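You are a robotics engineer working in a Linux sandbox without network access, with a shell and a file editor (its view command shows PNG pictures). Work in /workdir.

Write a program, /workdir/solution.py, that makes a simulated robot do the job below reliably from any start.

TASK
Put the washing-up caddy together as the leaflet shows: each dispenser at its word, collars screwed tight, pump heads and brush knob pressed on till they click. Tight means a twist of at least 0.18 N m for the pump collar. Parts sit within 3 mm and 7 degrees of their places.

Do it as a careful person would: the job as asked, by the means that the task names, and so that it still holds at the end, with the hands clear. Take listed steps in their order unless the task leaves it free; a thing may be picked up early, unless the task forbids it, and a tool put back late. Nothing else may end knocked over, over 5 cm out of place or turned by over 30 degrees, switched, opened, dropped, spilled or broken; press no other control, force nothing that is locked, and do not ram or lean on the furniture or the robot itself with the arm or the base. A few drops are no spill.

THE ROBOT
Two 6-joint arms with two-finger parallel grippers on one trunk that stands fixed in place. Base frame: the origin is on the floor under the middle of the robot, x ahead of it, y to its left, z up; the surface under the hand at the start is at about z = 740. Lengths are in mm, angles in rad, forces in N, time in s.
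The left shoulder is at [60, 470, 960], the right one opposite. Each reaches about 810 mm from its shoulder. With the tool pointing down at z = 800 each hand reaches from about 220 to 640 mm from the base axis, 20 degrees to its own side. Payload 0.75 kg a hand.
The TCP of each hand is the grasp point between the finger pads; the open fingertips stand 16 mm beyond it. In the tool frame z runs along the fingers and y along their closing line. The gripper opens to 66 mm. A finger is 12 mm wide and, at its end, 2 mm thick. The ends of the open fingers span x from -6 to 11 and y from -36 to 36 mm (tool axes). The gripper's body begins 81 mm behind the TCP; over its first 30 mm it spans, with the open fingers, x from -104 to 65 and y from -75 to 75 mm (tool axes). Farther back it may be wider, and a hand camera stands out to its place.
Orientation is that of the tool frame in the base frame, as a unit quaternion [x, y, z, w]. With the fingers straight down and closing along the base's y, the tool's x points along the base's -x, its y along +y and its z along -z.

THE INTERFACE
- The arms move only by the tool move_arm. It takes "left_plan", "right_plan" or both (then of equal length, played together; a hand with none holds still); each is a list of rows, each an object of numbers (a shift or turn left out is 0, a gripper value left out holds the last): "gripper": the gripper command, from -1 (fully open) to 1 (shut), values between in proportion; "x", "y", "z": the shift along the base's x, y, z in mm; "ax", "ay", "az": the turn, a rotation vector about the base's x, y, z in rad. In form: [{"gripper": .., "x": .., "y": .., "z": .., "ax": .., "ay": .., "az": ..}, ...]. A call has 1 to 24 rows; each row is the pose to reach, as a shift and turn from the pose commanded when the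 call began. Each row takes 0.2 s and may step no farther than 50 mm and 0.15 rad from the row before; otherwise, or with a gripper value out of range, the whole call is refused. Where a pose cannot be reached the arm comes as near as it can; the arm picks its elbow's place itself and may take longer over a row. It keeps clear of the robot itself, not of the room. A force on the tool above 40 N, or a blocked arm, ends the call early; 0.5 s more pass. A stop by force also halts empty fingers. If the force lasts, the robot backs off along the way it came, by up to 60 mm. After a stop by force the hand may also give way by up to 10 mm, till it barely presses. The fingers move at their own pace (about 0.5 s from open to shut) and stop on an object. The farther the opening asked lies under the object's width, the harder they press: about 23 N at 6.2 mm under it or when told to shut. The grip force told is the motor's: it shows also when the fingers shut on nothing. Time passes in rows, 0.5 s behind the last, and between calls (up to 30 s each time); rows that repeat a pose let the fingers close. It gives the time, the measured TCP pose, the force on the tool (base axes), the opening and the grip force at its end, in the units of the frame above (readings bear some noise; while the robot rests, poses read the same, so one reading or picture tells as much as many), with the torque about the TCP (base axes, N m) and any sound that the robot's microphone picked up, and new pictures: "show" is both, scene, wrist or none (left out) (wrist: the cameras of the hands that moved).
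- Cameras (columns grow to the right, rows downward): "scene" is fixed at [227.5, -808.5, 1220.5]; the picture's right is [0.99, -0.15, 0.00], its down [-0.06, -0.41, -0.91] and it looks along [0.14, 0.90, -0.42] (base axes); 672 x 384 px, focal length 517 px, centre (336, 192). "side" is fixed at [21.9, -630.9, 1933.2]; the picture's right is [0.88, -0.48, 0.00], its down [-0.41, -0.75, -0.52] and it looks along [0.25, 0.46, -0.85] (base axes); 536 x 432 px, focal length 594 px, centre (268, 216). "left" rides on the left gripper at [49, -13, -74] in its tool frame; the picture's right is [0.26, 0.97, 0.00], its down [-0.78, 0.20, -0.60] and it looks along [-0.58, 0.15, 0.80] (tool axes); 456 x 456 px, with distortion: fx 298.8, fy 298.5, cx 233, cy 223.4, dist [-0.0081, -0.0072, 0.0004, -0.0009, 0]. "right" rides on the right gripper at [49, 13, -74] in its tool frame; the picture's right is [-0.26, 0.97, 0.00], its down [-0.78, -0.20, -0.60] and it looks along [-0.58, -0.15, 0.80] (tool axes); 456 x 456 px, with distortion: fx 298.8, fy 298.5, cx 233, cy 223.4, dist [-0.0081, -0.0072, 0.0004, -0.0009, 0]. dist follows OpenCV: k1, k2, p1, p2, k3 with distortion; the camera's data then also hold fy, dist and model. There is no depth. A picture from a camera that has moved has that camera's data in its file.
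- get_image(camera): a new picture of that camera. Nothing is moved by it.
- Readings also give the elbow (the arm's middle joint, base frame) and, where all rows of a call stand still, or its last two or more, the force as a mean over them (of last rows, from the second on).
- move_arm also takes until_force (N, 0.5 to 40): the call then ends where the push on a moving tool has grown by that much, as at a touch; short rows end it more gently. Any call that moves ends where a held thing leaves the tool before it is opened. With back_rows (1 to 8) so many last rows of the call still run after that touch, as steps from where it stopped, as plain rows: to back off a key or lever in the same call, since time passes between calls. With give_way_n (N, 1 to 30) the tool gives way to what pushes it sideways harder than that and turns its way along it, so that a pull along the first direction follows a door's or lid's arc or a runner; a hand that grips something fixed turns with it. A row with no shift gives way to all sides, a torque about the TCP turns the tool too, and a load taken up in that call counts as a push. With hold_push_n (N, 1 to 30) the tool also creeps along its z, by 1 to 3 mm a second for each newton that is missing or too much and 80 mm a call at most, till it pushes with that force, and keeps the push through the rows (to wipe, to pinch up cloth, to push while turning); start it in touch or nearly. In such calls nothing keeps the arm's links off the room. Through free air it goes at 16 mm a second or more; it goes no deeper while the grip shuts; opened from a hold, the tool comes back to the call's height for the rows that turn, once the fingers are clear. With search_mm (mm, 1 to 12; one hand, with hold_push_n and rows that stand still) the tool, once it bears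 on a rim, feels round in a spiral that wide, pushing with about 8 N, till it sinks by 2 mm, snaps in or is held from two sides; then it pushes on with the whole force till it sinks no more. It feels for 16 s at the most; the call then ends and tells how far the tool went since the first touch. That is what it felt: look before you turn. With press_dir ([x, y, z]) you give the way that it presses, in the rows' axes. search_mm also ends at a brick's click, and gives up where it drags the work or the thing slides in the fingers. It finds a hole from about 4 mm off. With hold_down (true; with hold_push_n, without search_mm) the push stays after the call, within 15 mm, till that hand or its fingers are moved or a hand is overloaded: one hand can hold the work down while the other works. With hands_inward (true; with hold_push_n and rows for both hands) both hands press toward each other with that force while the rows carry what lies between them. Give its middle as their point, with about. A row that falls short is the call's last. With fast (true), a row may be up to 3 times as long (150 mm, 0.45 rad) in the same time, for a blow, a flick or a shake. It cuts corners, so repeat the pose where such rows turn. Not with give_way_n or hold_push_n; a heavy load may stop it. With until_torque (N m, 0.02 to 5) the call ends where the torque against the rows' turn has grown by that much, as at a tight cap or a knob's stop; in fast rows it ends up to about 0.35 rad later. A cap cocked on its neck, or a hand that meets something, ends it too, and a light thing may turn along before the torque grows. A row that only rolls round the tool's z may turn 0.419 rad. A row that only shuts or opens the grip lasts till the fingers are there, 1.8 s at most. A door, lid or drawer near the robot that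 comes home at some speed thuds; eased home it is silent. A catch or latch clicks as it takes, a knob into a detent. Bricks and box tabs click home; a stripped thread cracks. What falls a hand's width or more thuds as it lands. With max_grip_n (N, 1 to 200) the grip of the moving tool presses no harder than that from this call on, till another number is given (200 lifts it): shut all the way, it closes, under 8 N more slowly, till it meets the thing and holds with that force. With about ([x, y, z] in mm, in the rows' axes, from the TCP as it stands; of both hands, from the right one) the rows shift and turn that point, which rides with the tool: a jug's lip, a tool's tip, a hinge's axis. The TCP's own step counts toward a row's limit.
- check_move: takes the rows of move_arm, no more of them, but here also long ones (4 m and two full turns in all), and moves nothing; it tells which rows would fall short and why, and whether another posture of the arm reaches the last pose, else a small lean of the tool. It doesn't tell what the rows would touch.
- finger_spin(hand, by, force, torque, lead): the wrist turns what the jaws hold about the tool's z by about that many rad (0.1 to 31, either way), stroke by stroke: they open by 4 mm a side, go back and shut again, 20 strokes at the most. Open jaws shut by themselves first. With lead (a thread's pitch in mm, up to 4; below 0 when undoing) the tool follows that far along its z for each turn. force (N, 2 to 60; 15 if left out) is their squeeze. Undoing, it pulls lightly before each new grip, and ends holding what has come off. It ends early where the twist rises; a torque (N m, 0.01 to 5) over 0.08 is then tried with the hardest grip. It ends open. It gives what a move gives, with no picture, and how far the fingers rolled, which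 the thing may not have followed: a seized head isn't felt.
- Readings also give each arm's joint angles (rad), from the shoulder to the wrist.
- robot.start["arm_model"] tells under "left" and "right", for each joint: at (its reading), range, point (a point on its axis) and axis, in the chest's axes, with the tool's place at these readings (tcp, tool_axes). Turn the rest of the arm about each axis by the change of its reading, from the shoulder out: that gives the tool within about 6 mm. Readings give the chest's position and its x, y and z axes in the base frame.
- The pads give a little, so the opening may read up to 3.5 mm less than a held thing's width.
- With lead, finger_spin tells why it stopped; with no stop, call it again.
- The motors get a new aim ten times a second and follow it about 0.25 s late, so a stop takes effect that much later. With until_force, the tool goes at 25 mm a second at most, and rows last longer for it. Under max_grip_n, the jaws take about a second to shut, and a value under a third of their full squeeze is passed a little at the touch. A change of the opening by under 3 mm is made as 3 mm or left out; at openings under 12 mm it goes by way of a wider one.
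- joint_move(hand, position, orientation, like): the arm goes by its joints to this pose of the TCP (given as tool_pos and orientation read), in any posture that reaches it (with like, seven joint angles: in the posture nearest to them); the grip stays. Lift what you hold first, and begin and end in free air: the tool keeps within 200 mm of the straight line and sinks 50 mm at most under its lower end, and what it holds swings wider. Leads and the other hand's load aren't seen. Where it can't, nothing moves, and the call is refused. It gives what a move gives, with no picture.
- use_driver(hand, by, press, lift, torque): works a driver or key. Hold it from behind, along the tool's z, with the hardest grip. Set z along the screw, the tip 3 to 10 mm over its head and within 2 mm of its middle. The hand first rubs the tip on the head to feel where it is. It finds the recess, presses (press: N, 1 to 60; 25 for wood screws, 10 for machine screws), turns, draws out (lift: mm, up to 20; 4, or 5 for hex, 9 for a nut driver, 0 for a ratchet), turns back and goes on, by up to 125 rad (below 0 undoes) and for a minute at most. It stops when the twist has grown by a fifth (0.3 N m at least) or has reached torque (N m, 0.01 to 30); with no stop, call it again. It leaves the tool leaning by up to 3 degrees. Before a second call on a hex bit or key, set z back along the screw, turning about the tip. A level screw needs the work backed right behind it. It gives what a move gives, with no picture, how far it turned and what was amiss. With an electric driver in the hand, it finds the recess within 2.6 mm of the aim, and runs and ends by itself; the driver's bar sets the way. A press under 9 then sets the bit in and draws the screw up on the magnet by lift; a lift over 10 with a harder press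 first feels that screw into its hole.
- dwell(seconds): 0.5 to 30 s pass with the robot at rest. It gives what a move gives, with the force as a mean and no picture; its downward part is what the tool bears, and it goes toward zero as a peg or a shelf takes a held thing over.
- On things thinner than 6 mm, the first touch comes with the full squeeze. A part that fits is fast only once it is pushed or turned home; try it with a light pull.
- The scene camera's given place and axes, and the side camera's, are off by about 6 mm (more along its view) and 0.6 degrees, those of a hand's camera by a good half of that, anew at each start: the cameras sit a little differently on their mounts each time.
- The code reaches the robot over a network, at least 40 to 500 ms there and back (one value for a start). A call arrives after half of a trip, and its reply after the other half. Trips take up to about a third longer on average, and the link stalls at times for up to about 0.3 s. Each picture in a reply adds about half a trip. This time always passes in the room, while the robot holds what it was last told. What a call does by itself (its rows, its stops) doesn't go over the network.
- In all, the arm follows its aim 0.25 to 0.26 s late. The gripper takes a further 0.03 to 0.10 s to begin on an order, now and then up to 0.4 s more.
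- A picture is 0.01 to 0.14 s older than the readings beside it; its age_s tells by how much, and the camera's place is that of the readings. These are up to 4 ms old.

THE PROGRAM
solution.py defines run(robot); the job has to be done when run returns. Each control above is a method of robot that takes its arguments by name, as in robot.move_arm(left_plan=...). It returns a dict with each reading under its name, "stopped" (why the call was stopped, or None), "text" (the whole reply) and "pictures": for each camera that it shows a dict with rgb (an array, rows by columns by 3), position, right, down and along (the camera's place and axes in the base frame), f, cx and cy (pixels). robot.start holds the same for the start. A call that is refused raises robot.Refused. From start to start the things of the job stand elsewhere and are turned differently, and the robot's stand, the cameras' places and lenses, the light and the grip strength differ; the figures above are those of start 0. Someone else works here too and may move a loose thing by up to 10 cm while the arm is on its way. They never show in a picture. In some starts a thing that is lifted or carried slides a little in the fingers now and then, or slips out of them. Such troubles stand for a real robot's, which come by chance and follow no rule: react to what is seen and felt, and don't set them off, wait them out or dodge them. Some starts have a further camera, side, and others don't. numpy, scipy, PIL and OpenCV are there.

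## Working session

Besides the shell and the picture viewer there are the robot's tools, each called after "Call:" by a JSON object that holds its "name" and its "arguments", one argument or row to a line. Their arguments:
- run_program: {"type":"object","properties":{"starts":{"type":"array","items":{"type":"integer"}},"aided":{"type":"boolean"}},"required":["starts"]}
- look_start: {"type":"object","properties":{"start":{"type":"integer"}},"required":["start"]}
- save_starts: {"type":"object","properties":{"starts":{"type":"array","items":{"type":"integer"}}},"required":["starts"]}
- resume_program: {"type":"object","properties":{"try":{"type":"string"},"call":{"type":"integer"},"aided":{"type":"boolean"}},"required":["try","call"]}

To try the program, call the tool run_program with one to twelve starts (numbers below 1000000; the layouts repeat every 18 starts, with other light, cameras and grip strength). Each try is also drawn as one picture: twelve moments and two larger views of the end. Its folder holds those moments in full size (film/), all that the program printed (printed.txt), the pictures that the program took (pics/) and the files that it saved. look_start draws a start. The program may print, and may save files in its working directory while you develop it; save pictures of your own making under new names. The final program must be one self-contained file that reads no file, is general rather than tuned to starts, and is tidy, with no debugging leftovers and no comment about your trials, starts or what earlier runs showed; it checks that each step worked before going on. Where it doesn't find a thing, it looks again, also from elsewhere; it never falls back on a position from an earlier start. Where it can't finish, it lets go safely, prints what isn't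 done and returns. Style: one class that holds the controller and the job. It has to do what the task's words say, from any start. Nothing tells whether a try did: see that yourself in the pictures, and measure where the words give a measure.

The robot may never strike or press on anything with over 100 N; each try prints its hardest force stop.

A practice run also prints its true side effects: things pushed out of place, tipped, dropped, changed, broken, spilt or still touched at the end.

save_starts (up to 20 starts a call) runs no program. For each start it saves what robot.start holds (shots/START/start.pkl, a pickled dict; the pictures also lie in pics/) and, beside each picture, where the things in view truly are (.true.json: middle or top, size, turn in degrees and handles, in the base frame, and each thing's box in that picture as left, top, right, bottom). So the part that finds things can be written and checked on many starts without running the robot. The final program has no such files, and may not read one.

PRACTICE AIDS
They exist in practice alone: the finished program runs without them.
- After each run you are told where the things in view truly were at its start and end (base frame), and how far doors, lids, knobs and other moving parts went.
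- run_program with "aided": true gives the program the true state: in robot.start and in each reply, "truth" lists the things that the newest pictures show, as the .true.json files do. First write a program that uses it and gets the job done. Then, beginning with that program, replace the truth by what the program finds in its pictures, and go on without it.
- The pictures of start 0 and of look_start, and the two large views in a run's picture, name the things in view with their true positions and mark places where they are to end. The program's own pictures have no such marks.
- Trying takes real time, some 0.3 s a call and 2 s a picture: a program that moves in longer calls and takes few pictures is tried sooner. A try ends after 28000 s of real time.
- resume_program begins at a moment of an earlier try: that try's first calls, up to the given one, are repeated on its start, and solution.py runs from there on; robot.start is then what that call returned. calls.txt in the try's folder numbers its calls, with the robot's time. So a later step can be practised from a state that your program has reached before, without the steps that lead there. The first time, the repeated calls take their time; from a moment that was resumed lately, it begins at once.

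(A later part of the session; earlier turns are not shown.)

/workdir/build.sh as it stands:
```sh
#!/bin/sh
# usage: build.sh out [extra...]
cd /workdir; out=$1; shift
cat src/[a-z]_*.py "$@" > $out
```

```bash
cd /workdir && cat src/g_look.py src/z_run.py; cat dev.py xc.py x4.py x6.py
```

```text
    # ------------------------------------------------------------ looking closely

    def stir(self, part, amount):
        """Allows for a part having shifted by about so many mm, in the ways that are open to it."""
        radius = max(part.kind.shape.radius, 30)
        swing = 0 if part.kind.turns == ROUND else 1 / radius
        if self.fallen(part):
            self.loosen(part, amount * np.array([1, 1, 0.1, 0, 0, 1 / radius]), pose(-part.frame[:3, 3]) @ part.frame)
        elif part.parent is None:
            self.loosen(part, amount * np.array([1, 1, 0.02, 0, 0, swing]))
        elif part.parent in self.tools.values():
            self.loosen(part, amount * np.array([1, 0.3, 1, 0.008, 0.025, 0.015]), pose(-PAD) @ part.frame)
        elif part.rest is not None and amount < 2:
            self.fade(part, part.rest, self.play_of(part), np.exp(-amount))
        else:
            self.loosen(part, amount * np.array([1, 1, 1, 0.3 / radius, 0.3 / radius, swing]))

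    def riders(self, part):
        """What rests on a part, and what rests on that."""
        return [other for other in self.known(part) if part in self.lineage(other) and other.rest is not None]

    def swivel(self, view, part, motions):
        """Turns a part by that one of some large motions which a view bears out best, if by any."""
        def turn(motion):
            part.frame = part.frame @ motion
            self.loosen(part, np.r_[0.5, 0.5, 0.5, 0.05 * abs(unit(untwist(motion)[3:]))])

        merits = []
        for motion in [np.eye(4), *motions]:
            with self.supposing():
                turn(motion)
                self.loosen(part, np.r_[0, 0, 0, 0.05 * abs(unit(untwist(motions[0])[3:]))] * (not merits))
                fit = self.match(view, part)
            merits.append(((fit.quality - 0.3) * fit.count if fit else 0) - 7 * bool(merits))
        if np.argmax(merits):
            turn(motions[np.argmax(merits) - 1])

    def recognise(self, view, part, riders=(), amounts=(0.2, 2, 6), least=0.35):
        """Takes in a part that may have shifted with its riders; tells whether it was seen, None if out of sight."""
        if part.kind is KINDS["head"]:
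            self.swivel(view, part, spin(2, np.array([-0.75, -0.5, -0.25, 0.25, 0.5, 0.75])))
        screens, trials = self.screens(view), []
        family = sorted([part, *riders], key=lambda node: -len(trace(view, *self.sighted(view, [node])[0], screens).local))
        for amount in amounts:
            with self.supposing():
                self.stir(part, amount)
                fits = [fit for fit in (self.register(view, node, least if node is part else 0.5) for node in family) if fit and fit.count]
                if fits:
                    quality = np.average([fit.quality for fit in fits], weights=[fit.count + 1 for fit in fits])
                    trials.append((quality - 0.04 * len(trials), quality, self.belief(), fits))
                    if quality > 0.6:
                        break
        if not trials:
            return None
        _, quality, belief, fits = max(trials, key=lambda trial: trial[0])
        self.note("  see", part.name, np.array([t[1] for t in trials]), [fit.count for fit in fits], fits[0].motion * [1, 1, 1, 57, 57, 57])
        if quality > least:
            self.adopt(belief)
        return bool(quality > least)

    def look(self, hand, part=None):
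        """Takes a picture to place the hand's load anew, and a part with all that it stands on."""
        view, load, lineage = self.snap(hand), self.held(hand), self.lineage(part)
        others = [other for other in self.known(self.parts["leaflet"], *lineage)
                  if other.parent is None or other.rest is not None]
        riders = [other for other in others if self.lineage(other)[0] in lineage]
        for other in others:
            self.stir(other, 0.2)
        if load and self.recognise(view, load) is False:
            grip = pose(-PAD) @ load.frame
            self.swivel(view, load, inverse(grip) @ spin(1, np.linspace(-1.5, 1.5, 16)) @ grip)
            if not self.recognise(view, load):
                raise Missing(load)
        seen = [self.recognise(view, node, riders if node is lineage[0] else ()) for node in lineage]
        if seen and seen[-1] is False:
            raise Missing(lineage[0] if seen[0] is False else part)
        for other in others:
            if other not in riders:
                self.register(view, other, 0.5)

    def free_hand(self, place):
        """The nearer of the empty hands."""
        return min(HANDS, key=lambda hand: length(place - SHOULDER[hand]) + 1000 * bool(self.held(hand)))

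    def circle(self, place):
        """Pictures of a place from several sides."""
        hand, views = self.free_hand(place), []
        reach = complex(*(place - SHOULDER[hand])[:2])
        for back, turn in ((90, -1.2), (90, -0.4), (200, 0), (90, 0.4), (90, 1.2)):
            spot = reach * (1 - back / abs(reach) * np.exp(1j * turn))
            spot *= np.clip(abs(spot), 230, 610) / abs(spot)
            for height in range(170, 400, 30):
                frame = pointing([*SHOULDER[hand][:2] + [spot.real, spot.imag], TABLE + height], np.angle(reach - spot))
                if self.clearance(*self.hand_points(hand, self.posture(hand, frame), 66)) > 25:
                    break
            self.travel(hand, frame, 66)
            views.append(self.snap(hand))
        self.review(views, self.known())
        return views

    def attitudes(self, kind, tipped):
        """The turns in which a part can lie on the table, or a random choice of those in which it can lean."""
        rests = kind.rests
        if tipped:
            rests = rests[self.random.integers(len(rests), size=500 if kind.turns == ROUND else 900)]
            rests = rests + self.random.uniform(-1, 1, rests.shape) * [0.8 * (kind.turns < ROUND), 0]
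            rests[:, 1] = np.arccos(self.random.uniform(-1 * (kind is not KINDS["bar"]), 1, len(rests)))
            yaws = self.random.uniform(-np.pi, np.pi, len(rests))
        else:
            counts = [1 if kind.turns == ROUND and np.sin(tip) < 0.01 else int(1.4 * kind.shape.radius) for _, tip in rests]
            yaws = np.concatenate([np.arange(count) * 2 * np.pi / count for count in counts])
            rests = np.repeat(rests, counts, 0)
        return spin(2, yaws) @ spin(1, rests[:, 1]) @ spin(2, rests[:, 0])

    def guesses(self, part, views, place):
        """Poses round a place that best explain the edges in the views: first lying, then also leaning."""
        shape, bulk = part.kind.shape, skin(part.kind.solids, 7)
        heights = relief(np.concatenate([carry(self.place(other), other.kind.shape.quads)
                                         for other in self.known() if not self.holder(other)]))
        cells = np.mgrid[-129:130:3, -129:130:3].reshape(2, -1).T
        cells = cells[length(cells) < 130] + place[:2]
        floor = np.c_[cells, np.full(len(cells), TABLE + 15)]
        sights = [(view, self.place(self.cameras[view.hand], view)) for view in views]
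        sights = sorted(sights, key=lambda sight: -coverage(*sight, floor))[:5]
        promise = sum(pick_up(cv2.GaussianBlur(length(edge_field(view, 0)), (0, 0), shape.radius / 2),
                              project(view, carry(inverse(camera), floor))[None], cv2.BORDER_CONSTANT)[0]
                      for view, camera in sights)
        for tipped, share in ((False, 0.5), (True, 0.3))[:len(part.kind.rests)]:
            cells = cells[promise >= np.quantile(promise, 1 - share)]
            guesses, promise = [], np.zeros(len(cells))
            for attitude in self.attitudes(part.kind, tipped) @ pose(-shape.middle):
                middles = np.c_[cells, landings(heights, carry(attitude, bulk), cells)]
                anchor = np.r_[place[:2], np.median(middles[:, 2])]
                scores = sum(votes(*sight, shape, pose(anchor) @ attitude, middles - anchor) for sight in sights)
                guesses.append((scores.max(), pose(middles[scores.argmax()]) @ attitude))
                promise = np.maximum(promise, scores)
            yield [frame for _, frame in sorted(guesses, key=lambda guess: -guess[0])]

    def find_near(self, part, views, place, enough=0.6):
        """The best trial of the ways in which a part may have come to rest round a place."""
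        views = [unexplained(view, self.screens(view)) for view in views]
        seats = [self.place(self.parts[step.host]) @ raised(step.seat, 3) @ turn
                 for step in (STEP_OF.get(part.name), HOLES.get(part.name)) if step
                 for turn in NOTCHES[:ROUND // part.kind.turns:2]]
        trials = [self.judge(part, seat, views, 4) for seat in seats if length(seat[:2, 3] - place[:2]) < 130]
        for frames in self.guesses(part, views, place):
            frames = frames[:20] + [frame for frame in frames[20:] if stands(frame)][:3]
            trials += [self.judge(part, frame, views, 3) for frame in frames]
            best = max(trials, key=lambda trial: trial.merit * (1.15 if lean(trial.frame) < 0.1 else 1))
            if best.score >= enough:
                break
        self.note("  trials", part.name, [(round(float(t.score), 2), int(t.merit), int(57.3 * lean(t.frame))) for t in sorted(trials, key=lambda t: -t.merit)[:5]], best.middle)
        return best

    def leads(self, part, place):
        """Where to look for a part: where it was, and then wherever a tour of the table hints at it."""
        yield place
        views = self.tour([hand for hand in HANDS if not self.held(hand)], self.random.uniform(-20, 20, 3))
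        trials = []
        for tile in TILES[np.argsort(length(TILES - place[:2]))]:
            trials.append(self.find_near(part, views, tile, 0))
            if trials[-1].score > 0.45:
                yield trials.pop().middle
        for trial in sorted(trials, key=lambda trial: -trial.score)[:2]:
            yield trial.middle

    def search(self, part):
        """Finds a part anew, however it may lie."""
        step, was = STEP_OF.get(part.name), self.place(part)
        for place in self.leads(part, carry(was, part.kind.shape.middle)):
            views = self.circle(place)
            if part.parent and sum(bool(self.recognise(view, part, (), (6,), 0.5)) for view in views) > 1:
                part.found = True
                return
            trial = self.find_near(part, views, place)
            if trial.score > 0.25 and length((trial.middle - place)[:2]) > 45:
                views = self.circle(trial.middle)
                trial = self.find_near(part, views, trial.middle)
            if self.accept(part, [trial], views, 2):
                break
        else:
            raise Mishap(f"the {part.name} is nowhere to be seen")
        if step:
            was = self.place(self.parts[step.host]) @ step.seat
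        if lean(part.frame) < 0.2:
            turn = heading(was) - heading(part.frame)
            self.put_at(part, part.frame @ spin(2, turn - wrap(turn, 2 * np.pi / part.kind.turns)), 2)
            if step and length(part.frame[:3, 3] - was[:3, 3]) < 12:
                self.pass_to(part, self.parts[step.host])


def run(robot):
    job = CaddyJob(robot)
    try:
        job.work()
    except Mishap as mishap:
        print("Gave up:", mishap)
    job.withdraw()
    job.report()


import pickle, time, traceback, os, sys, zlib, base64
np.set_printoptions(suppress=True, linewidth=220, precision=2)
LOG = open("log.txt", "a", buffering=1)
DEG = np.array([1, 1, 1, 57.3, 57.3, 57.3])
def log(*w): print(*w, file=LOG)
class Proxy:
    def __init__(s, robot, n=0):
        s.robot, s.start, s.Refused, s.calls, s.n = robot, robot.start, robot.Refused, [], n
        s.keep('start', {}, robot.start)
    def keep(s, name, kw, r):
        d = dict(r); d['call'] = (name, kw); d['wall'] = time.time(); d['cpu'] = time.process_time(); d['n'] = s.n
        d['pictures'] = {c: {k: v for k, v in p.items() if k != 'rgb'} for c, p in (r.get('pictures') or {}).items()}
        s.calls.append(d)
        extra = [l for l in r.get('text', '').split('\n') if not l.startswith(('left', 'right', 'chest', 'clock', 'stop'))]
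        if extra and name != 'start' or r.get('stopped'): log('  !!', s.n, name, r.get('stopped'), extra)
    def __getattr__(s, name):
        def call(**kw):
            r = getattr(s.robot, name)(**kw); s.n += 1; s.keep(name, kw, r); return r
        return call
def dump_state(J):
    nodes = []
    for n in J.nodes:
        d = {k: v for k, v in vars(n).items() if k not in ('kind', 'parent', 'slot', 'tint')}
        d['parent'] = J.nodes.index(n.parent) if n.parent else None
        nodes.append(d)
    rest = {k: v for k, v in vars(J).items() if k in ('busy', 'parked', 'work_area', 'spread', 'done', 'memo')}
    return zlib.compress(pickle.dumps((nodes, rest, getattr(J.robot, 'n', 0))))
def load_state(J, blob):
    nodes, rest, n = pickle.loads(zlib.decompress(blob))
    for node, d in zip(J.nodes, nodes):
        vars(node).update(d); node.parent = J.nodes[d['parent']] if d['parent'] is not None else None
    vars(J).update(rest)
    return n
class DevJob(CaddyJob):
    def note(self, *w): log(*w)
    def snap(self, hand):
        v = CaddyJob.snap(self, hand)
        os.makedirs('st', exist_ok=True); open(f'st/{self.robot.n}.pkl', 'wb').write(dump_state(self))
        log(f' snap {self.robot.n} {hand}')
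        return v
    def send(self, hand, aims, opening=None, **options):
        r = CaddyJob.send(self, hand, aims, opening, **options)
        self.robot.calls[-1]['aim'] = np.array(aims[-1]); self.robot.calls[-1]['hand'] = hand
        return r
    def follow(self, hand, postures, pace=45, opening=None, free=True):
        q0 = self.arms[hand].joints
        out = CaddyJob.follow(self, hand, postures, pace, opening, free)
        q = self.arms[hand].joints
        self.robot.calls[-1]['follow'] = (q0, postures[-1], q, free)
        if VERBOSE: log(f'   f{self.robot.n} step', np.round(1000 * (postures[-1] - q0)).astype(int), 'err', np.round(1000 * (q - postures[-1]), 1), (forward(hand, q) - forward(hand, postures[-1]))[:3, 3])
        return out
    def checkpoint(self, name):
        os.makedirs('ck', exist_ok=True); open(f'ck/{self.robot.n}.pkl', 'wb').write(dump_state(self))
        log(f'== {name} call {self.robot.n} t={self.reading["clock"]} cpu={time.process_time():.0f}')
VERBOSE = False
RESUME = None
def begin(robot):
    P = Proxy(robot)
    global RESUME
    if RESUME:
        RESUME = RESUME[min(RESUME, key=lambda c: abs(c - robot.start['clock']))]
        first = pickle.loads(zlib.decompress(base64.b64decode(RESUME[1])))
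        P.start = first
        J = DevJob(P); P.n = load_state(J, base64.b64decode(RESUME[0])); J.reading = robot.start
    else:
        J = DevJob(P)
    return J
def run(robot):
    J = begin(robot)
    try:
        experiment(J)
    except Exception:
        log(traceback.format_exc()); print(traceback.format_exc()[-130:])
    pickle.dump(J.robot.calls, open('log.pkl', 'wb'))

def experiment(J):
    try:
        if not RESUME:
            J.survey(); J.checkpoint('survey')
        if not J.done:
            J.persist(J.make_room); J.checkpoint('room')
        for step in STEPS:
            if step.part not in J.done:
                J.persist(J.advance, step); J.checkpoint(step.part)
        J.persist(J.inspect); J.checkpoint('inspect')
    except Mishap as m:
        print('Gave up:', m); log('GAVE UP', m)
    J.withdraw()
    J.report()
SEED = None
class DevJob(DevJob):
    def screw(self, step):
        pass
    def insert(self, hand, step, seat):
        part = self.parts[step.part]
        if step.part in self.memo['drop'] and step is STEP_OF[step.part]:
            self.memo['drop'].remove(step.part)
            rnd = np.random.default_rng(self.memo['seed'] + len(self.memo['drop']))
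            here, goal = self.place(self.tools[hand]), self.over(step, seat, step.mouths[0][0] + 30)
            for _ in range(200):
                if rnd.uniform() < 0.35:
                    f = pose(np.r_[rnd.normal(0, 12, 2), rnd.uniform(0, 30)]) @ goal @ spin(1, rnd.normal(0, 0.2))
                else:
                    w = rnd.uniform(0, 0.8)
                    f = here.copy(); f[:3, 3] = here[:3, 3] * (1 - w) + goal[:3, 3] * w + [0, 0, rnd.uniform(40, 120)]
                    f = f @ spin(1, rnd.uniform(-1.2, 1.2)) @ spin(0, rnd.normal(0, 0.3))
                q = self.postures(hand, f)
                if not np.isnan(q).any() and self.clearance(*self.hand_points(hand, q, 66, part), part) > 18: break
            self.travel(hand, f)
            log('DROP', step.part, self.place(part)[:3, 3], 'lean', np.degrees(lean(self.place(part))))
            try:
                self.send(hand, [self.arms[hand].aim] * 4, 66)
            finally:
                self.grip(hand, 0)
        return CaddyJob.insert(self, hand, step, seat)
    def search(self, part):
        self.checkpoint('search ' + part.name)
        CaddyJob.search(self, part)
        f = self.place(part)
        T = [t for r in self.robot.calls[-8:] for t in r.get('truth') or [] if length(t['centre'] - carry(f, part.kind.shape.middle)) < 30]
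        log('FOUND', part.name, carry(f, part.kind.shape.middle), 'lean', round(np.degrees(lean(f))), 'parent', part.parent and getattr(part.parent, 'name', 'tool'), {(t['name'], *t['centre'], t['tilt']) for t in T})
def experiment(J):
    if not RESUME:
        seed = int(abs(J.reading['left_tool_pos'][0] * 10 + J.reading['right_tool_pos'][1] * 1000))
        J.memo = dict(seed=seed, drop=[s.part for s in STEPS[seed % 3::3]])
        J.survey(); J.checkpoint('survey')
        J.persist(J.make_room); J.checkpoint('room')
    for step in STEPS:
        if step.part not in J.done and step.host in J.done | {'base'} and J.memo['drop'] + [p for p in J.parts.values() if not p.found or J.fallen(p) or J.holder(p)]:
            try:
                J.persist(J.advance, step); J.checkpoint(step.part)
            except Mishap as m:
                print('Gave up:', m); log('GAVE UP', m)
                J.withdraw()
                p = J.parts[step.part]
                if not p.found: J.put_at(p, pose([900, 900, TABLE]), 1)
    J.withdraw()
```

```bash
cd /workdir && cat src/h_handle.py
```

```text
    # ------------------------------------------------------------ handling

    def pass_to(self, part, parent, frame=None):
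        """Lets a part ride on another parent from now on."""
        frame = inverse(self.place(parent)) @ self.place(part) if frame is None else frame
        self.settle(part, frame, parent, [0.5, 0.5, 0.5, 0.008, 0.008, 0.008])

    def close_on(self, hand, part, width):
        self.grip(hand, 0)
        self.note("  width", self.arms[hand].opening, width, self.reading[hand + "_grip_force"])
        if not max(width - 4.5, 0.5) < self.arms[hand].opening < width + 3:
            raise Mishap(f"the {part.name} is not between the fingers")

    def straddle(self, part, hand, opening, goal):
        """Brings the open fingers round a part, after two looks on the way. The goal follows the part."""
        alone = not self.holder(part)
        way = UP if alone and way_up(self.place(part)) is UP else -goal()[:3, 2]
        depth = ((carry(self.place(part), part.kind.skin) - goal()[:3, 3]) @ way).max() + 21
        self.stir(part, 1.5)
        self.travel(hand, pose(way * (depth + (40 if alone else 90))) @ goal(), min(opening, 66), alone)
        self.look(hand, part)
        self.glide(hand, pose(way * depth) @ goal())
        self.look(hand, part)
        self.home_in(hand, pose(way * depth) @ goal())
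        self.glide(hand, goal(), 12, free=False)
        self.note("  grasp miss", untwist(inverse(goal()) @ self.place(self.tools[hand])) * [1, 1, 1, 57, 57, 57])

    def seize(self, part, plan):
        hand, tool = plan.hand, self.tools[plan.hand]
        self.straddle(part, hand, plan.width + self.finger_play(part), lambda: self.place(part) @ plan.meet)
        self.close_on(hand, part, plan.width)
        miss = untwist(inverse(self.place(part) @ plan.meet) @ self.place(tool)) * [1, 0, 1, 0, 1, 0]
        self.pass_to(part, tool, inverse(plan.grasp @ twist(miss)))
        self.stir(part, 1)
        part.width = plan.width

    def pick(self, part, plan):
        lift = self.lift_of(part)
        self.seize(part, plan)
        self.glide(plan.hand, raised(self.place(self.tools[plan.hand]), lift), 15)
        self.look(plan.hand)

    def let_go(self, hand, parent, play):
        """Opens the fingers and draws the hand up, clear of what it held."""
        part, tool = self.held(hand), self.tools[hand]
        self.pass_to(part, parent)
        self.grip(hand, min(part.width + play, 66))
        top = carry(self.place(part), part.kind.skin)[:, 2].max()
        self.glide(hand, raised(self.place(tool), top + 25 - self.place(tool)[2, 3]), 15)

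    def set_down(self, hand, spot):
        """Puts the load on the table; if it is not upright, it has to be found anew."""
        part = self.held(hand)
        self.travel(hand, raised(spot, 20) @ inverse(part.frame))
        self.look(hand)
        self.home_in(hand, raised(spot, 20) @ inverse(part.frame), 4)
        self.glide(hand, raised(spot, -2) @ inverse(part.frame), 8, free=False)
        self.note("  down", untwist(inverse(spot) @ self.place(part)) * [1, 1, 1, 57, 57, 57])
        self.let_go(hand, None, 14)
        part.found = stands(spot)
        if part.found:
            self.put_at(part, upright(part.frame), 2)
            self.look(hand, part)

    def put_aside(self, hand, step):
        """Stands the load where it is best taken anew, and tells whether that could be done."""
        part, options = self.held(hand), []
        if part.name in HOLES:
            hole = HOLES[part.name]
            if self.burden(hand, hole, self.seats(hole)).min() == np.inf:
                return False
            self.insert(hand, hole, self.easiest(hand, hole))
            self.lodge(part, part.parent, hole.seat)
            return True
        for spot, onward in self.detours(step, self.seat_costs(step)):
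            costs = onward + self.costs(hand, part, spot @ NOTCHES @ inverse(part.frame), part.width + 14, 25)
            options.append((costs.min(), spot @ NOTCHES[costs.argmin()]))
        cost, spot = min(options, key=lambda option: option[0], default=(np.inf, None))
        if cost < np.inf:
            self.set_down(hand, spot)
        return cost < np.inf

    def lay_down(self, hand):
        """Lays the load on a free spot, as nearly upright as the hand can."""
        part, options = self.held(hand), []
        frames = (NOTCHES[:, None] @ pointing([0, 0, 0], 0, np.linspace(-0.7, 1.1, 13))).reshape(-1, 4, 4) @ part.frame
        lowest = carry(frames, part.kind.skin)[..., 2].min(1)
        frames = pose(-np.c_[carry(frames, part.kind.shape.middle[None])[:, 0, :2], lowest]) @ frames
        for spot in self.spots(part, ()):
            costs = self.costs(hand, part, spot @ frames @ inverse(part.frame), part.width + 14, 25) + 6 * lean(frames)
            costs[self.clearance(carry(spot @ frames, part.kind.skin), np.zeros(1), part) < 4] = np.inf
            options.append((costs.min(), spot @ frames[costs.argmin()]))
        cost, spot = min(options, key=lambda option: option[0], default=(np.inf, None))
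        if cost == np.inf:
            raise Mishap("there is no place to put down the " + part.name)
        self.set_down(hand, spot)

    def hand_over(self, giver, step):
        """Passes the load to the other hand, and tells whether that could be done."""
        part, taker = self.held(giver), OTHER[giver]
        given = Record(hand=giver, grasp=inverse(part.frame), width=part.width)
        taken = self.plan_meeting(part, given, self.seat_costs(step))
        self.note("  meeting", round(taken.cost, 1), taken.spot is not None and (taken.spot[:3, 3], (taken.spot @ given.grasp)[:3, 2], (taken.spot @ taken.grasp)[:3, 2]), taken.grasp[:3, 2])
        if taken.cost == np.inf:
            return False
        self.travel(giver, taken.spot @ given.grasp)
        self.look(giver)
        self.seize(part, taken)
        self.grip(giver, min(given.width + 14, 66))
        self.glide(giver, self.place(self.tools[giver]) @ pose([0, 0, -100]))
        self.park(giver)
        self.look(taker)
        return True

    # ------------------------------------------------------------ joining

    def offset(self, step, seat):
        """How far a step's part is from a seat on its host."""
        return untwist(inverse(self.place(self.parts[step.host]) @ seat) @ self.place(self.parts[step.part]))

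    def over(self, step, seat, height):
        """The tool's pose that holds a step's part so high over a seat."""
        return self.place(self.parts[step.host]) @ raised(seat, height) @ inverse(self.parts[step.part].frame)

    def burden(self, hand, step, seats):
        """The costs of taking the load, as it is held, to these turns of its seat."""
        opening = self.held(hand).width + step.play
        return self.costs(hand, self.held(hand), self.over(step, seats, 0), opening, step.mouths[0][0] + 20)

    def easiest(self, hand, step):
        """Of the turns on the seat that look alike, the one that suits the present grasp best."""
        self.note("  easiest", self.burden(hand, step, self.seats(step)).min())
        return self.seats(step)[self.burden(hand, step, self.seats(step)).argmin()]

    def thread(self, hand, step, seat, height, level):
        """Lowers the load into a mouth. While it lands on the rim, it looks anew and aims a little differently."""
        part, host, arm = self.parts[step.part], self.parts[step.host], self.arms[hand]
        for attempt in range(8):
            self.glide(hand, self.over(step, seat, height + 5), 10)
            for _ in range(3):
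                self.look(hand, host)
                if self.burden(hand, step, seat[None]) == np.inf:
                    raise Mishap(f"the {part.name} has slid too far in the fingers")
                self.note("  off", (self.offset(step, seat) - [0, 0, height + 5, 0, 0, 0]) * [1, 1, 1, 57, 57, 57])
                if not self.home_in(hand, self.over(step, seat, height + 5)):
                    break
            aside = 0.7 * np.sqrt(max(attempt - 1, 0)) * np.array([np.cos(2.4 * attempt), np.sin(2.4 * attempt), 0])
            goal, point = pose(aside) @ self.over(step, seat, height - 1), carry(part.frame, [0, 0, level])
            last, reach = self.trim(hand, goal, point), length(self.place(part)[:2, 3] - SHOULDER[hand][:2])
            moves = [lambda: self.follow(hand, [arm.joints + [0, last + 6 / reach, 0, 0, 0, 0]], 5, free=False),
                     lambda: self.push(hand, 2), lambda: self.scrub(hand, goal, point)]
            for move in moves + [lambda: self.push(hand, 6)] * (step.finish == "press"):
                move()
                self.note("  entered", attempt, (self.offset(step, seat) - [0, 0, height, 0, 0, 0]) * [1, 1, 1, 57, 57, 57])
                if self.offset(step, seat)[2] < height - 3:
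                    return
        raise Mishap(f"the {part.name} does not go in")

    def press(self, hand, step, seat):
        """Pushes the load straight down, harder and harder, till it clicks."""
        part, aim = self.held(hand), self.arms[hand].aim
        for force in range(0, 36, 4):
            self.note("  press", force, part.clicked, self.offset(step, seat) * [1, 1, 1, 57, 57, 57], np.array(self.reading[hand + "_force"]))
            if part.clicked:
                break
            self.push(hand, 4)
        self.play(hand, [aim], 6)
        if not part.clicked:
            raise Mishap(f"the {part.name} did not click")

    def leave(self, hand, step, seat):
        """Lets go of the load on its seat, and looks how it sits."""
        part, host = self.parts[step.part], self.parts[step.host]
        self.let_go(hand, host, step.play)
        self.pass_to(part, host, step.seat if part.clicked else part.frame @ inverse(seat) @ step.seat)
        self.stir(part, 1.5)
        self.look(hand, part)

    def insert(self, hand, step, seat):
        """Brings the load to its seat and leaves it there."""
        part, host = self.parts[step.part], self.parts[step.host]
        for node in self.lineage(host):
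            self.stir(node, 1)
        self.travel(hand, self.over(step, seat, step.mouths[0][0] + 30))
        self.look(hand, host)
        for mouth in step.mouths:
            self.thread(hand, step, seat, *mouth)
        self.glide(hand, self.over(step, seat, -3), 8, free=False)
        self.note("  seated", self.offset(step, seat) * [1, 1, 1, 57, 57, 57])
        if step.finish == "press":
            self.press(hand, step, seat)
        else:
            self.look(hand, host)
            self.note("  seen", self.offset(step, seat) * [1, 1, 1, 57, 57, 57])
            if self.offset(step, seat)[2] > 4:
                raise Mishap(f"the {part.name} does not go down")
        self.leave(hand, step, seat)

    def straighten(self, step):
        """Turns a head that has clicked on askew, without lifting it."""
        part = self.parts[step.part]
        plan = self.cheapest(part, self.pick_costs(part) + self.seat_costs(step))
        self.seize(part, plan)
        self.look(plan.hand, self.parts[step.host])
        self.glide(plan.hand, self.over(step, step.seat, 0), 6, free=False)
        self.leave(plan.hand, step, step.seat)

    def in_place(self, step):
        """Whether a step's part was last seen on its seat."""
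        part = self.parts[step.part]
        if part.parent is not self.parts[step.host]:
            return False
        off = self.offset(step, step.seat if part.rest is None else part.rest)
        self.note("  in place?", part.name, off * [1, 1, 1, 57, 57, 57])
        seated = part.clicked or length(off[:3]) < 2.8 and length(off[3:5]) < 0.1
        return seated and (part.kind.turns == ROUND or abs(off[5]) < 0.1)

    def screw(self, step):
        """Turns a collar down, in long strokes and at last in small steps, till it keeps up a firm twist."""
        collar = self.parts[step.part]
        plan = self.plan_strokes(collar)
        hand, turn, firm = plan.hand, plan.sweep, 0

        def round_it(angle, height=0):
            return pose(self.place(collar)[:3, 3] + [0, 0, height]) @ spin(2, angle) @ plan.grasp

        def swing(start, end, height):
            arc = np.linspace(start, end, int(abs(end - start) / 0.2) + 2)[1:]
            self.follow(hand, [self.posture(hand, round_it(angle, height)) for angle in arc], free=not height)

        self.straddle(collar, hand, plan.width + 10, lambda: round_it(plan.sweep))
        for stroke in range(int(8 * np.pi / plan.sweep)):
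            self.home_in(hand, round_it(plan.sweep))
            self.close_on(hand, collar, plan.width)
            turn, firm = plan.sweep, 0
            while turn > 0.01 and firm < 3:
                by = min(max((collar.rest[2, 3] - SNUG_AT) * 2 * np.pi / PITCH, 0.1), turn)
                sunk = min(by * PITCH / 2 / np.pi, collar.rest[2, 3] - TIGHT_AT)
                collar.rest, collar.frame = raised(collar.rest, -sunk), raised(collar.frame, -sunk)
                swing(turn, turn - by, -2.5)
                felt = -np.dot(self.reading[hand + "_wrist_torque"], self.place(self.tools[hand])[:3, 2])
                turn, firm = turn - by, firm + sum(felt > FIRM) if felt > FIRM[0] else 0
                self.note("  stroke", stroke, round(np.degrees(plan.sweep * (stroke + 1) - turn)), round(felt, 2), self.arms[hand].opening, collar.frame[:3, 3])
            self.grip(hand, plan.width + 10)
            if firm >= 3:
                break
            swing(turn, plan.sweep, 0)
            if stroke % 2:
                self.look(hand, collar)
        self.glide(hand, raised(self.place(self.tools[hand]), 25), 12)
        self.stir(collar, 2)
        self.look(hand, collar)
        self.note("  screwed", firm, collar.frame[:3, 3], "bottle", untwist(inverse(collar.parent.parent.rest) @ collar.parent.parent.frame) * [1, 1, 1, 57, 57, 57])
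        if firm < 3 or collar.frame[2, 3] > TIGHT_AT + 1.5:
            raise Mishap(f"the {collar.name} is not tight")

    # ------------------------------------------------------------ the job

    def survey(self):
        """Looks over the table, from a little elsewhere each time, till all things are found."""
        for shift in ([0, 0, 0], [30, 50, 10], [-30, -40, 30]):
            if self.take_stock(self.tour(HANDS, shift)):
                return
        raise Mishap("not found: " + ", ".join(part.name for part in self.parts.values() if not part.found))

    def get_rid(self, hand):
        if not self.put_aside(hand, STEP_OF[self.held(hand).name]):
            self.lay_down(hand)

    def make_room(self):
        """Sets aside one part that would be out of reach at its turn; tells whether there is no such part left."""
        for hand in HANDS:
            if self.held(hand):
                self.get_rid(hand)
                return False
        step, shunned = self.in_the_way()
        if step:
            self.fetch(step, self.plan(step, True, shunned))
        return step is None

    def fetch(self, step, plan):
        part = self.parts[step.part]
        self.note("plan", part.name, plan.hand, round(plan.cost, 1), "tilt", round(np.degrees(np.arctan2(-plan.grasp[2, 0], -plan.grasp[2, 2]))), "slant", untwist(inverse(plan.grasp) @ plan.meet)[3:] * 57, "spot", None if plan.spot is None else plan.spot[:2, 3], "relay", plan.relay)
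        self.pick(part, plan)
        if plan.spot is not None:
            self.set_down(plan.hand, plan.spot)
        elif plan.relay:
            self.hand_over(plan.hand, step)

    def advance(self, step):
        """Does the next thing that a step needs; tells whether the step is done."""
        part = self.parts[step.part]
        hand = self.holder(part)
        if hand:
            if self.burden(hand, step, self.seats(step)).min() < np.inf:
                self.insert(hand, step, self.easiest(hand, step))
            elif not (self.put_aside(hand, step) or self.hand_over(hand, step)):
                self.lay_down(hand)
        elif part.rest is not None and part.parent is self.parts[step.host]:
            if step.finish == "screw":
                self.screw(step)
            self.done.add(step.part)
        elif self.in_place(step):
            self.lodge(part, part.parent, step.seat)
        elif part.clicked:
            self.straighten(step)
        else:
            self.fetch(step, self.plan(step))
        return step.part in self.done

    def recover(self, mishap):
        """Backs the hand off after a mishap, and notes what has gone astray."""
        for hand in HANDS:
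            load = self.held(hand)
            if self.lost(hand):
                self.pass_to(load, None)
                load.found = load.clicked = False
            elif load and load.clicked:
                self.leave(hand, STEP_OF[load.name], STEP_OF[load.name].seat)
        if isinstance(mishap, Missing) and not self.holder(mishap.part):
            mishap.part.found = False
        hand = self.busy
        if hand and hand not in self.parked:
            tool, meeting = self.place(self.tools[hand]), OTHER[hand] not in self.parked
            if not self.held(hand) and self.reading[hand + "_grip_force"] > 3:
                self.grip(hand, min(self.arms[hand].opening + 12, 66))
            self.glide(hand, tool @ pose([0, 0, -80]) if meeting else raised(tool, 40), 12)

    def persist(self, action, *arguments):
        """Repeats an action till it tells that it is done, and recovers from mishaps on the way."""
        trouble, mishaps = None, 0
        for _ in range(20):
            try:
                if trouble:
                    self.recover(trouble)
                trouble = None
                for part in self.parts.values():
                    if not part.found:
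                        self.search(part)
                if action(*arguments):
                    return
            except Mishap as mishap:
                self.note("MISHAP", mishap)
                trouble, mishaps = mishap, mishaps + 1
                if mishaps > 5:
                    raise
        raise Mishap("no headway")

    def inspect(self):
        """Looks over the caddy from several sides and mends what has shifted; tells whether there was no need."""
        base, seen = self.parts["base"], {step.part: [] for step in STEPS}
        for view in self.circle(self.place(base)[:3, 3]):
            self.recognise(view, base, self.riders(base))
            for name in seen:
                seen[name].append(self.recognise(view, self.parts[name]))
        self.note("inspect", seen)
        shifted = [step for step in STEPS if not self.in_place(step) or seen[step.part].count(False) > 2]
        self.done -= {step.part for step in shifted}
        uncovered = [step for step in shifted if PARTS[step.part][0] in ("head", "bar")]
        for step in uncovered:
            self.parts[step.part].rest = None
            self.persist(self.advance, step)
        return not uncovered

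    def work(self):
        self.survey()
        self.persist(self.make_room)
        for step in STEPS:
            self.persist(self.advance, step)
        self.persist(self.inspect)

    def withdraw(self):
        """Sets down what is still held, and takes the hands away."""
        with suppress(Mishap):
            self.recover(None)
        for hand in sorted(HANDS, key=lambda hand: hand != self.busy):
            for _ in range(3):
                with suppress(Mishap):
                    if self.held(hand):
                        self.get_rid(hand)
            with suppress(Mishap):
                self.park(hand)

    def report(self):
        left = [step.part for step in STEPS if step.part not in self.done]
        print("Not in place: " + ", ".join(left) if left else "The caddy is put together.")
```

```bash
cd /workdir && ls runs | tail -20; grep -n "MISHAP\|^==\|^plan\|DROP\|FOUND\|GAVE\|meeting" runs/031_start4/log.txt | cut -c1-220 | head -90
```

```text
028_start3
028_start5
028_start7
029_start12
030_start20
030_start22
030_start24
030_start26
030_start27
030_start28
030_start29
030_start31
030_start32
030_start33
030_start34
030_start35
031_start1
031_start4
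031_start6
031_start9
30:== survey call 37 t=79.9 cpu=40
31:== room call 37 t=79.9 cpu=45
32:plan DISH dispenser left 0.4 tilt 15 slant [ 0.  0. -0.] spot None relay False
63:== DISH dispenser call 63 t=158.2 cpu=47
64:plan HANDS dispenser left 0.9 tilt 25 slant [-0.  0.  0.] spot None relay False
92:== HANDS dispenser call 88 t=201.2 cpu=49
93:plan first pump right 3.1 tilt 50 slant [ 0.  0. -0.] spot None relay False
104:DROP first pump [ 518.52   81.46 1022.62] lean 4.735313365273878
105:MISHAP the first pump has slipped out
106:== search first pump call 104 t=240.4 cpu=52
113:FOUND first pump [523.55  79.34 827.99] lean 0 parent DISH dispenser {('soap pump', 525.0, 80.0, 828.0, 0), ('dish soap dispenser', 525.0, 80.0, 804.0, 0)}
115:== first pump call 116 t=267.1 cpu=108
116:plan second pump right 1.8 tilt 40 slant [ 0. -0.  0.] spot None relay False
152:== second pump call 147 t=356.5 cpu=110
153:plan first collar left 1.3 tilt 20 slant [-0.  0.  0.] spot None relay False
195:== first collar call 177 t=414.6 cpu=112
196:plan second collar left 2.0 tilt 25 slant [0. 0. 0.] spot None relay False
206:DROP second collar [393.35  33.75 827.83] lean 10.12450939959618
207:MISHAP the second collar has slipped out
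208:== search second collar call 192 t=440.9 cpu=113
215:FOUND second collar [390.34 -89.1  748.5 ] lean 0 parent None {('pump collar', 393.0, -89.0, 748.0, 0)}
216:plan second collar left 2.1 tilt 30 slant [-0. -0.  0.] spot None relay False
266:== second collar call 232 t=535.8 cpu=134
267:plan first head right 2.9 tilt 0 slant [0. 0. 0.] spot [320. -70.] relay False
281:plan first head left 1.1 tilt 20 slant [-0. -0. -0.] spot None relay False
318:== first head call 279 t=639.1 cpu=143
319:plan second head right 3.7 tilt -5 slant [0. 0. 0.] spot [ 300. -100.] relay False
333:plan second head left 1.9 tilt 25 slant [-0. -0.  0.] spot None relay False
373:== second head call 329 t=747.9 cpu=153
374:plan grid left 3.6 tilt -5 slant [0. 0. 0.] spot [310.  70.] relay False
388:plan grid right 2.3 tilt 10 slant [-0.  0.  0.] spot None relay False
398:DROP grid [358.3   41.64 835.41] lean 20.372742942686443
399:MISHAP the grid has slipped out
400:== search grid call 362 t=818.0 cpu=161
407:FOUND grid [373.66  34.66 767.95] lean 0 parent None {('drain grid', 376.0, 34.0, 768.0, 0)}
408:plan grid right 2.8 tilt 10 slant [-0.  0.  0.] spot None relay False
443:== grid call 409 t=942.1 cpu=258
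444:plan pumice left 5.1 tilt 5 slant [0. 0. 0.] spot [300.  40.] relay False
458:plan pumice right 3.7 tilt -30 slant [-0.  0.  0.] spot None relay False
501:== pumice call 464 t=1058.2 cpu=269
502:plan soap right 4.6 tilt 20 slant [ -5.1    0.   -14.02] spot None relay False
553:plan soap right 7.8 tilt -10 slant [0. 0. 0.] spot None relay False
576:MISHAP the soap has slid too far in the fingers
582:plan soap right 2.8 tilt 5 slant [0. 0. 0.] spot None relay False
623:== soap call 571 t=1263.2 cpu=287
624:plan dish right 1.4 tilt 0 slant [-0.  0. -0.] spot None relay False
634:DROP dish [ 470.85 -164.81  897.53] lean 50.686851063576746
636:MISHAP the dish has slipped out
637:== search dish call 586 t=1291.8 cpu=288
644:FOUND dish [ 496.31 -183.68  763.29] lean 26 parent None {('brush dish', 498.0, -183.0, 763.0, 27)}
645:plan dish right 1.9 tilt 5 slant [-0. -0. -0.] spot None relay False
672:== dish call 621 t=1387.7 cpu=320
```

```bash
cd /workdir && grep -n "MISHAP\|^==\|^plan\|DROP\|FOUND\|GAVE\|meeting" runs/031_start9/log.txt | cut -c1-220 | head -90; cat t31.py; cat off.py
```

```text
30:== survey call 36 t=69.2 cpu=43
31:plan HANDS dispenser left 2.2 tilt 20 slant [-0. -0. -0.] spot [400.  20.] relay False
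45:plan knob left 6.3 tilt 40 slant [-0.  0. -0.] spot [300.  50.] relay False
59:== room call 75 t=168.1 cpu=60
60:plan DISH dispenser left 0.2 tilt 10 slant [ 0. -0.  0.] spot None relay False
91:== DISH dispenser call 97 t=202.6 cpu=62
92:plan HANDS dispenser left 0.4 tilt 15 slant [ 0.  0. -0.] spot None relay False
119:== HANDS dispenser call 121 t=237.4 cpu=64
120:plan first pump right 4.6 tilt 60 slant [-0.  0. -0.] spot None relay False
131:DROP first pump [ 514.91  119.59 1014.8 ] lean 4.9526343393159955
132:MISHAP the first pump has slipped out
133:== search first pump call 137 t=274.6 cpu=68
160:FOUND first pump [448.1  371.61 749.52] lean 85 parent None {('soap pump', 453.0, 369.0, 749.0, 85)}
161:plan first pump left 2.7 tilt 55 slant [0. 0. 0.] spot None relay False
194:== first pump call 216 t=481.2 cpu=410
195:plan second pump right 2.3 tilt 45 slant [ 0. -0.  0.] spot None relay False
230:== second pump call 244 t=530.9 cpu=412
231:plan first collar left 1.1 tilt 10 slant [ 0. -0.  0.] spot None relay False
274:== first collar call 274 t=581.6 cpu=414
275:plan second collar left 1.3 tilt 15 slant [-0.  0. -0.] spot None relay False
285:DROP second collar [399.37  68.45 898.13] lean 10.283246259178002
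287:MISHAP the second collar has slipped out
288:== search second collar call 289 t=606.0 cpu=415
295:FOUND second collar [385.88 -33.78 748.44] lean 177 parent None {('pump collar', 388.0, -35.0, 748.0, 180)}
296:plan second collar right 4.5 tilt -180 slant [ 0.  0. -0.] spot None relay True
303:MISHAP stopped in row 1 (right hand): the force on the tool passed its limit at 42 N (the readings are from after the stop); the commanded pose is now the measured one
304:MISHAP there is no way to take the second collar
305:MISHAP there is no way to take the second collar
306:MISHAP there is no way to take the second collar
307:MISHAP there is no way to take the second collar
308:GAVE UP there is no way to take the second collar
309:plan first head left 0.8 tilt 10 slant [ 0. -0.  0.] spot None relay False
312:MISHAP the first head is not where it was
313:== search first head call 322 t=690.1 cpu=438
320:FOUND first head [388.46  71.04 748.72] lean 176 parent None set()
321:plan first head right 9.9 tilt -150 slant [0. 0. 0.] spot None relay True
330:  meeting 4.9 (array([ 414.24,  -19.88, 1017.16]), array([ 0.  ,  0.94, -0.35]), array([ 0.  , -0.94, -0.35])) [-0.13  0.22 -0.97]
339:MISHAP the first head is not between the fingers
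340:  meeting 4.1 (array([ 406.54,  -18.28, 1013.87]), array([-0.18,  0.93, -0.31]), array([-0.18, -0.93, -0.31])) [-0.13  0.22 -0.97]
349:MISHAP the first head is not between the fingers
350:  meeting 6.4 (array([ 397.59,  -17.67, 1006.58]), array([-0.  ,  0.92, -0.39]), array([-0.  , -0.92, -0.39])) [ 0.26  0.   -0.97]
359:MISHAP the first head is not between the fingers
360:  meeting 2.0 (array([ 407.02,  -18.6 , 1014.61]), array([-0.16,  0.95, -0.27]), array([-0.16, -0.95, -0.27])) [-0.13  0.22 -0.97]
371:MISHAP stopped in row 7 (right hand): the arm was blocked (hand on the other arm); the commanded pose is now the measured one
372:== search first head call 403 t=897.5 cpu=496
379:FOUND first head [ 329.21 -104.44  747.25] lean 84 parent None set()
380:plan first head right 19.7 tilt 90 slant [-0.  0. -0.] spot None relay True
389:  meeting 0.9 (array([ 404.28,  -13.07, 1005.25]), array([-0.  ,  0.74, -0.67]), array([-0.  , -0.74, -0.67])) [ 0.13  0.22 -0.97]
398:MISHAP the first head is not between the fingers
399:GAVE UP the first head is not between the fingers
403:plan second head right 2.8 tilt 0 slant [0. 0. 0.] spot [280. -70.] relay False
417:plan second head left 1.2 tilt 20 slant [-0. -0. -0.] spot None relay False
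455:== second head call 500 t=1117.0 cpu=551
456:plan grid left 4.6 tilt -5 slant [0. 0. 0.] spot [440. 320.] relay False
470:plan grid left 3.3 tilt 50 slant [0. 0. 0.] spot None relay False
480:DROP grid [507.66 208.53 871.55] lean 69.97035530713276
481:MISHAP the grid has slipped out
482:== search grid call 531 t=1177.7 cpu=563
489:FOUND grid [463.88 157.94 777.53] lean 92 parent None set()
490:plan grid left 9.0 tilt -102 slant [-0. -0. -0.] spot None relay True
499:  meeting 2.8 (array([358.36,  22.63, 973.04]), array([-0.31, -0.78, -0.54]), array([-0.31,  0.78, -0.54])) [-0.87  0.   -0.5 ]
530:== grid call 583 t=1296.5 cpu=733
531:plan pumice left 5.1 tilt -30 slant [  7.46   0.   -12.92] spot None relay False
572:== pumice call 620 t=1366.8 cpu=742
573:plan soap right 3.9 tilt 30 slant [-0. -0.  0.] spot None relay False
614:plan soap right 5.2 tilt 20 slant [ 0.  0. -0.] spot None relay False
624:MISHAP stopped in row 6 (right hand): the held thing left the tool; the commanded pose is now the measured one
625:== search soap call 666 t=1442.1 cpu=746
647:FOUND soap [492.38 -36.85 782.77] lean 2 parent base set()
649:== soap call 714 t=1562.4 cpu=881
650:plan dish right 1.6 tilt 5 slant [-0. -0. -0.] spot None relay False
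660:DROP dish [ 395.08 -122.15  866.39] lean 33.921516013191514
662:MISHAP the dish has slipped out
663:== search dish call 729 t=1618.5 cpu=882
670:FOUND dish [401.89 -90.68 752.  ] lean 0 parent None set()
671:plan dish right 1.6 tilt 5 slant [-0.  0.  0.] spot None relay False
698:== dish call 760 t=1698.9 cpu=915
699:plan brush right 1.4 tilt 5 slant [-0. -0. -0.] spot None relay False
730:== brush call 781 t=1730.7 cpu=918
731:plan knob right 0.3 tilt 10 slant [0. 0. 0.] spot None relay False
772:== knob call 810 t=1774.2 cpu=921
from off import *
from multiprocessing import Pool
class Q(CaddyJob):
    out=''
    def note(s,*w): s.out+=' '.join(map(str,w))
def one(s):
    J,V,part,place,T=case(*s,cls=Q); t=time.time(); b=J.find_near(part,V,place)
    return f'{s[0][-7:]} {s[2]} {J.out} {b.frame[:3,2]} d={length((b.middle-place)[:2]):.0f} T={[tuple(map(int,x)) for x in T]} {time.time()-t:.0f}s'
S=searches(sys.argv[1])
if sys.argv[2:]: S=[S[i] for i in eval(sys.argv[2])]
for o in Pool(2).imap(one,S): print(o,flush=True)
import numpy as np, cv2, os, time, importlib, sys, tools
os.system('./build.sh job.py')
from job import *
np.set_printoptions(suppress=True,linewidth=200,precision=2)
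def setup(run,tags=('survey',),cls=None):
    L=tools.load(run)
    J=(cls or CaddyJob)(Record(start=L[0]))
    V=[]
    for r in L[1:]:
        for c,p in (r.get('pictures') or {}).items():
            if c in HANDS and (tags is None or r['tag'].startswith(tags)):
                v=make_view(p,c,read_joints(c,r),r[c+'_grip_width']); v.rgb=p['rgb']; v.tag=r['tag']; V.append(v)
    T={}
    for r in L:
        for t in r.get('truth') or []: T.setdefault((t['name'],tuple(t['centre'])),t)
    return J,V,list(T.values())
def overlay(J,v,k=2,extra=()):
    im=cv2.resize(v.rgb,None,fx=k,fy=k,interpolation=cv2.INTER_CUBIC)
    sc=J.screens(v)+list(extra)
    for it in sc:
        for p in trace(v,*it,sc,3).pixels: cv2.circle(im,tuple(np.round(((p+.5)*k-.5)*16).astype(int)),12,(255,0,255),-1,cv2.LINE_AA,4)
    return im
KN={'caddy base':'base','dish soap dispenser':'bottle','hand soap dispenser':'bottle','soap pump':'pump','pump collar':'collar','pump head':'head','drain grid':'grid','pumice block':'bar','laundry soap bar':'bar','brush dish':'dish','brush head':'brush','brush knob':'knob','pump block':'block'}
def tframe(t):
    f=pose([*t['centre'][:2],TABLE],[0,0,np.radians(t['yaw'])])
    if t['name']=='pump head': f=f@pose([0,12,0])
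    if t['name']=='soap pump': f=raised(f,t['foot_top_z'][1]-37-TABLE)
    return f
import glob
def replies(run):
    L=tools.load(run); F=[f for f in sorted(glob.glob(f'runs/{run}/pics/*.png')) if not os.path.basename(f).startswith('000')]
    k=0
    for r in L[1:]:
        for c,p in r['pictures'].items():
            assert F[k].endswith(c+'.png'),(F[k],c); p['file']=F[k]; k+=1
    return L
def viewof(r,c):
    p=r['pictures'][c]; rgb=tools.rd(p['file']); v=make_view(dict(p,rgb=rgb),c,read_joints(c,r),r[c+'_grip_width']); v.rgb=rgb; return v
def survey_views(run,cls=None):
    L=replies(run); J=(cls or CaddyJob)(Record(start=L[0]))
    V=[viewof(r,c) for r in L[1:] for c in r['pictures']][:14]
    V=[V[i+k] for i in range(7) for k in (0,7)]
    T={}
    for r in L[:32]:
        for t in r.get('truth') or []: T.setdefault((t['name'],tuple(t['centre'])),t)
    return J,V,list(T.values())
def gauge(J,T):
    P=[];Q=[]
    for n,p in J.parts.items():
        ts=[tframe(t)[:3,3] for t in T if KN.get(t['name'])==PARTS[n][0]]
        if ts and p.found:
            x=J.place(p)[:3,3]; t=min(ts,key=lambda t:length(t-x))
            if length(t-x)<25: P.append(x[0]+1j*x[1]); Q.append(t[0]+1j*t[1])
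    P,Q=np.array(P),np.array(Q); r=((Q-Q.mean())*np.conj(P-P.mean())).sum(); r/=abs(r); t=Q.mean()-r*P.mean()
    return pose([t.real,t.imag,0],[0,0,np.angle(r)])
LEAF={0:(664,-23,4),1:(626,111,0),10:(683,89,1),11:(667,-112,0),14:(721,122,3),16:(725,-6,-3),2:(635,10,-1),3:(678,-74,0),4:(638,22,3),5:(632,-85,-2),6:(680,-103,0),8:(680,-34,2),9:(687,17,0),7:(652,20,0),12:(682,10,0),17:(680,160,3),13:(670,0,0),15:(670,0,0)}
TN={'caddy base':['base'],'dish soap dispenser':['DISH dispenser'],'hand soap dispenser':['HANDS dispenser'],'soap pump':['first pump','second pump'],'pump collar':['first collar','second collar'],'pump head':['first head','second head'],'drain grid':['grid'],'pumice block':['pumice'],'laundry soap bar':['soap'],'brush dish':['dish'],'brush head':['brush'],'brush knob':['knob'],'pump block':['pump block']}
def ideal(s,cls=None):
    J=(cls or CaddyJob)(Record(start=tools.start(s)))
    T=tools.truth(s)
    for f in glob.glob(f'runs/011_start{s}/log.pkl'):
        T=T+[t for r in pickle.load(open(f,'rb')) for t in r.get('truth') or []]
    seen=[]
    for t in T:
        if (t['name'],t['centre']) in seen: continue
        seen.append((t['name'],t['centre']))
        for n in TN.get(t['name'],[]):
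            if not J.parts[n].found: J.parts[n].frame=tframe(t); J.parts[n].found=True; break
    x,y,a=LEAF[s]; J.put_at(J.parts['leaflet'],pose([x,y,740],[0,0,np.radians(a)]),1)
    J.outline_work_area()
    return J
import pickle
import pickle, zlib
def load_state(J, blob):
    nodes, rest, n = pickle.loads(zlib.decompress(blob))
    for node, d in zip(J.nodes, nodes):
        vars(node).update(d); node.parent = J.nodes[d['parent']] if d['parent'] is not None else None
    vars(J).update(rest)
class Loud(CaddyJob):
    def note(self,*w): print(*w)
def runlog(run):
    L=tools.load(run); F=sorted(f for f in glob.glob(f'runs/{run}/pics/*.png'))
    R={r['n']:r for r in L}
    P=[(c,p) for r in L[1:] for c,p in r['pictures'].items()]
    for (c,p),f in zip(P,F[len(F)-len(P):]):
        assert f.endswith(c+'.png'),(f,c); p['file']=f
    return R
def state(run,n,R=None,cls=Loud):
    R=R or runlog(run); s=int(run.split('start')[1])
    first=next(L for L in (pickle.load(open(p,'rb'))[0] for p in sorted(glob.glob(f'runs/*_start{s}/log.pkl'),reverse=True)) if L['clock']<0.5)
    J=cls(Record(start=first))
    f=[p for d in('st','ck') for p in glob.glob(f'runs/{run}/{d}/{n}.pkl')][0]
    load_state(J,open(f,'rb').read()); J.reading=R[n]
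    c=[c for c in R[n]['pictures']]
    return J,(viewof(R[n],c[0]) if c else None)
def redo(J,v,*names):
    J.snap=lambda h:v
    J.look(v.hand,*[J.parts[n] for n in names])
def azimuth_of(tool): return np.arctan2(-tool[0, 1], tool[1, 1])
import re
def searches(pattern):
    out=[]
    for f in sorted(glob.glob(f'runs/{pattern}/log.txt')):
        run=f.split('/')[1]; txt=open(f).read()
        if not os.path.exists(f'runs/{run}/log.pkl'): continue
        for m in re.finditer(r'^== search (.*) call (\d+).*\n((?: snap \d+ \w+\n|  !!.*\n)+)',txt,re.M):
            ns=[int(x) for x in re.findall(r'snap (\d+)',m[3])]
            if len(ns)>=5: out.append((run,m[1],int(m[2]),ns[:5]))
    return out
def case(run,name,n,ns,cls=Loud):
    R=runlog(run); J,_=state(run,ns[-1],R,cls); V=[viewof(R[k],list(R[k]['pictures'])[0]) for k in ns]
    part=J.parts[name]; place=carry(J.place(part),part.kind.shape.middle); J.review(V,J.known())
    T={(*t['centre'],t['tilt']) for k in ns for t in R[k].get('truth') or [] if name in TN.get(t['name'],[])}
    return J,V,part,place,T
def crops(J,V,point,half=60,k=2,lines=True):
    ims=[]
    for v in V:
        u=project(v,carry(inverse(J.place(J.cameras[v.hand],v)),np.array(point,float))).round().astype(int).clip(half,456-half)
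        im=overlay(J,v,k) if lines else cv2.resize(v.rgb,None,fx=k,fy=k,interpolation=cv2.INTER_CUBIC)
        ims.append(im[(u[1]-half)*k:(u[1]+half)*k,(u[0]-half)*k:(u[0]+half)*k])
    return ims
```

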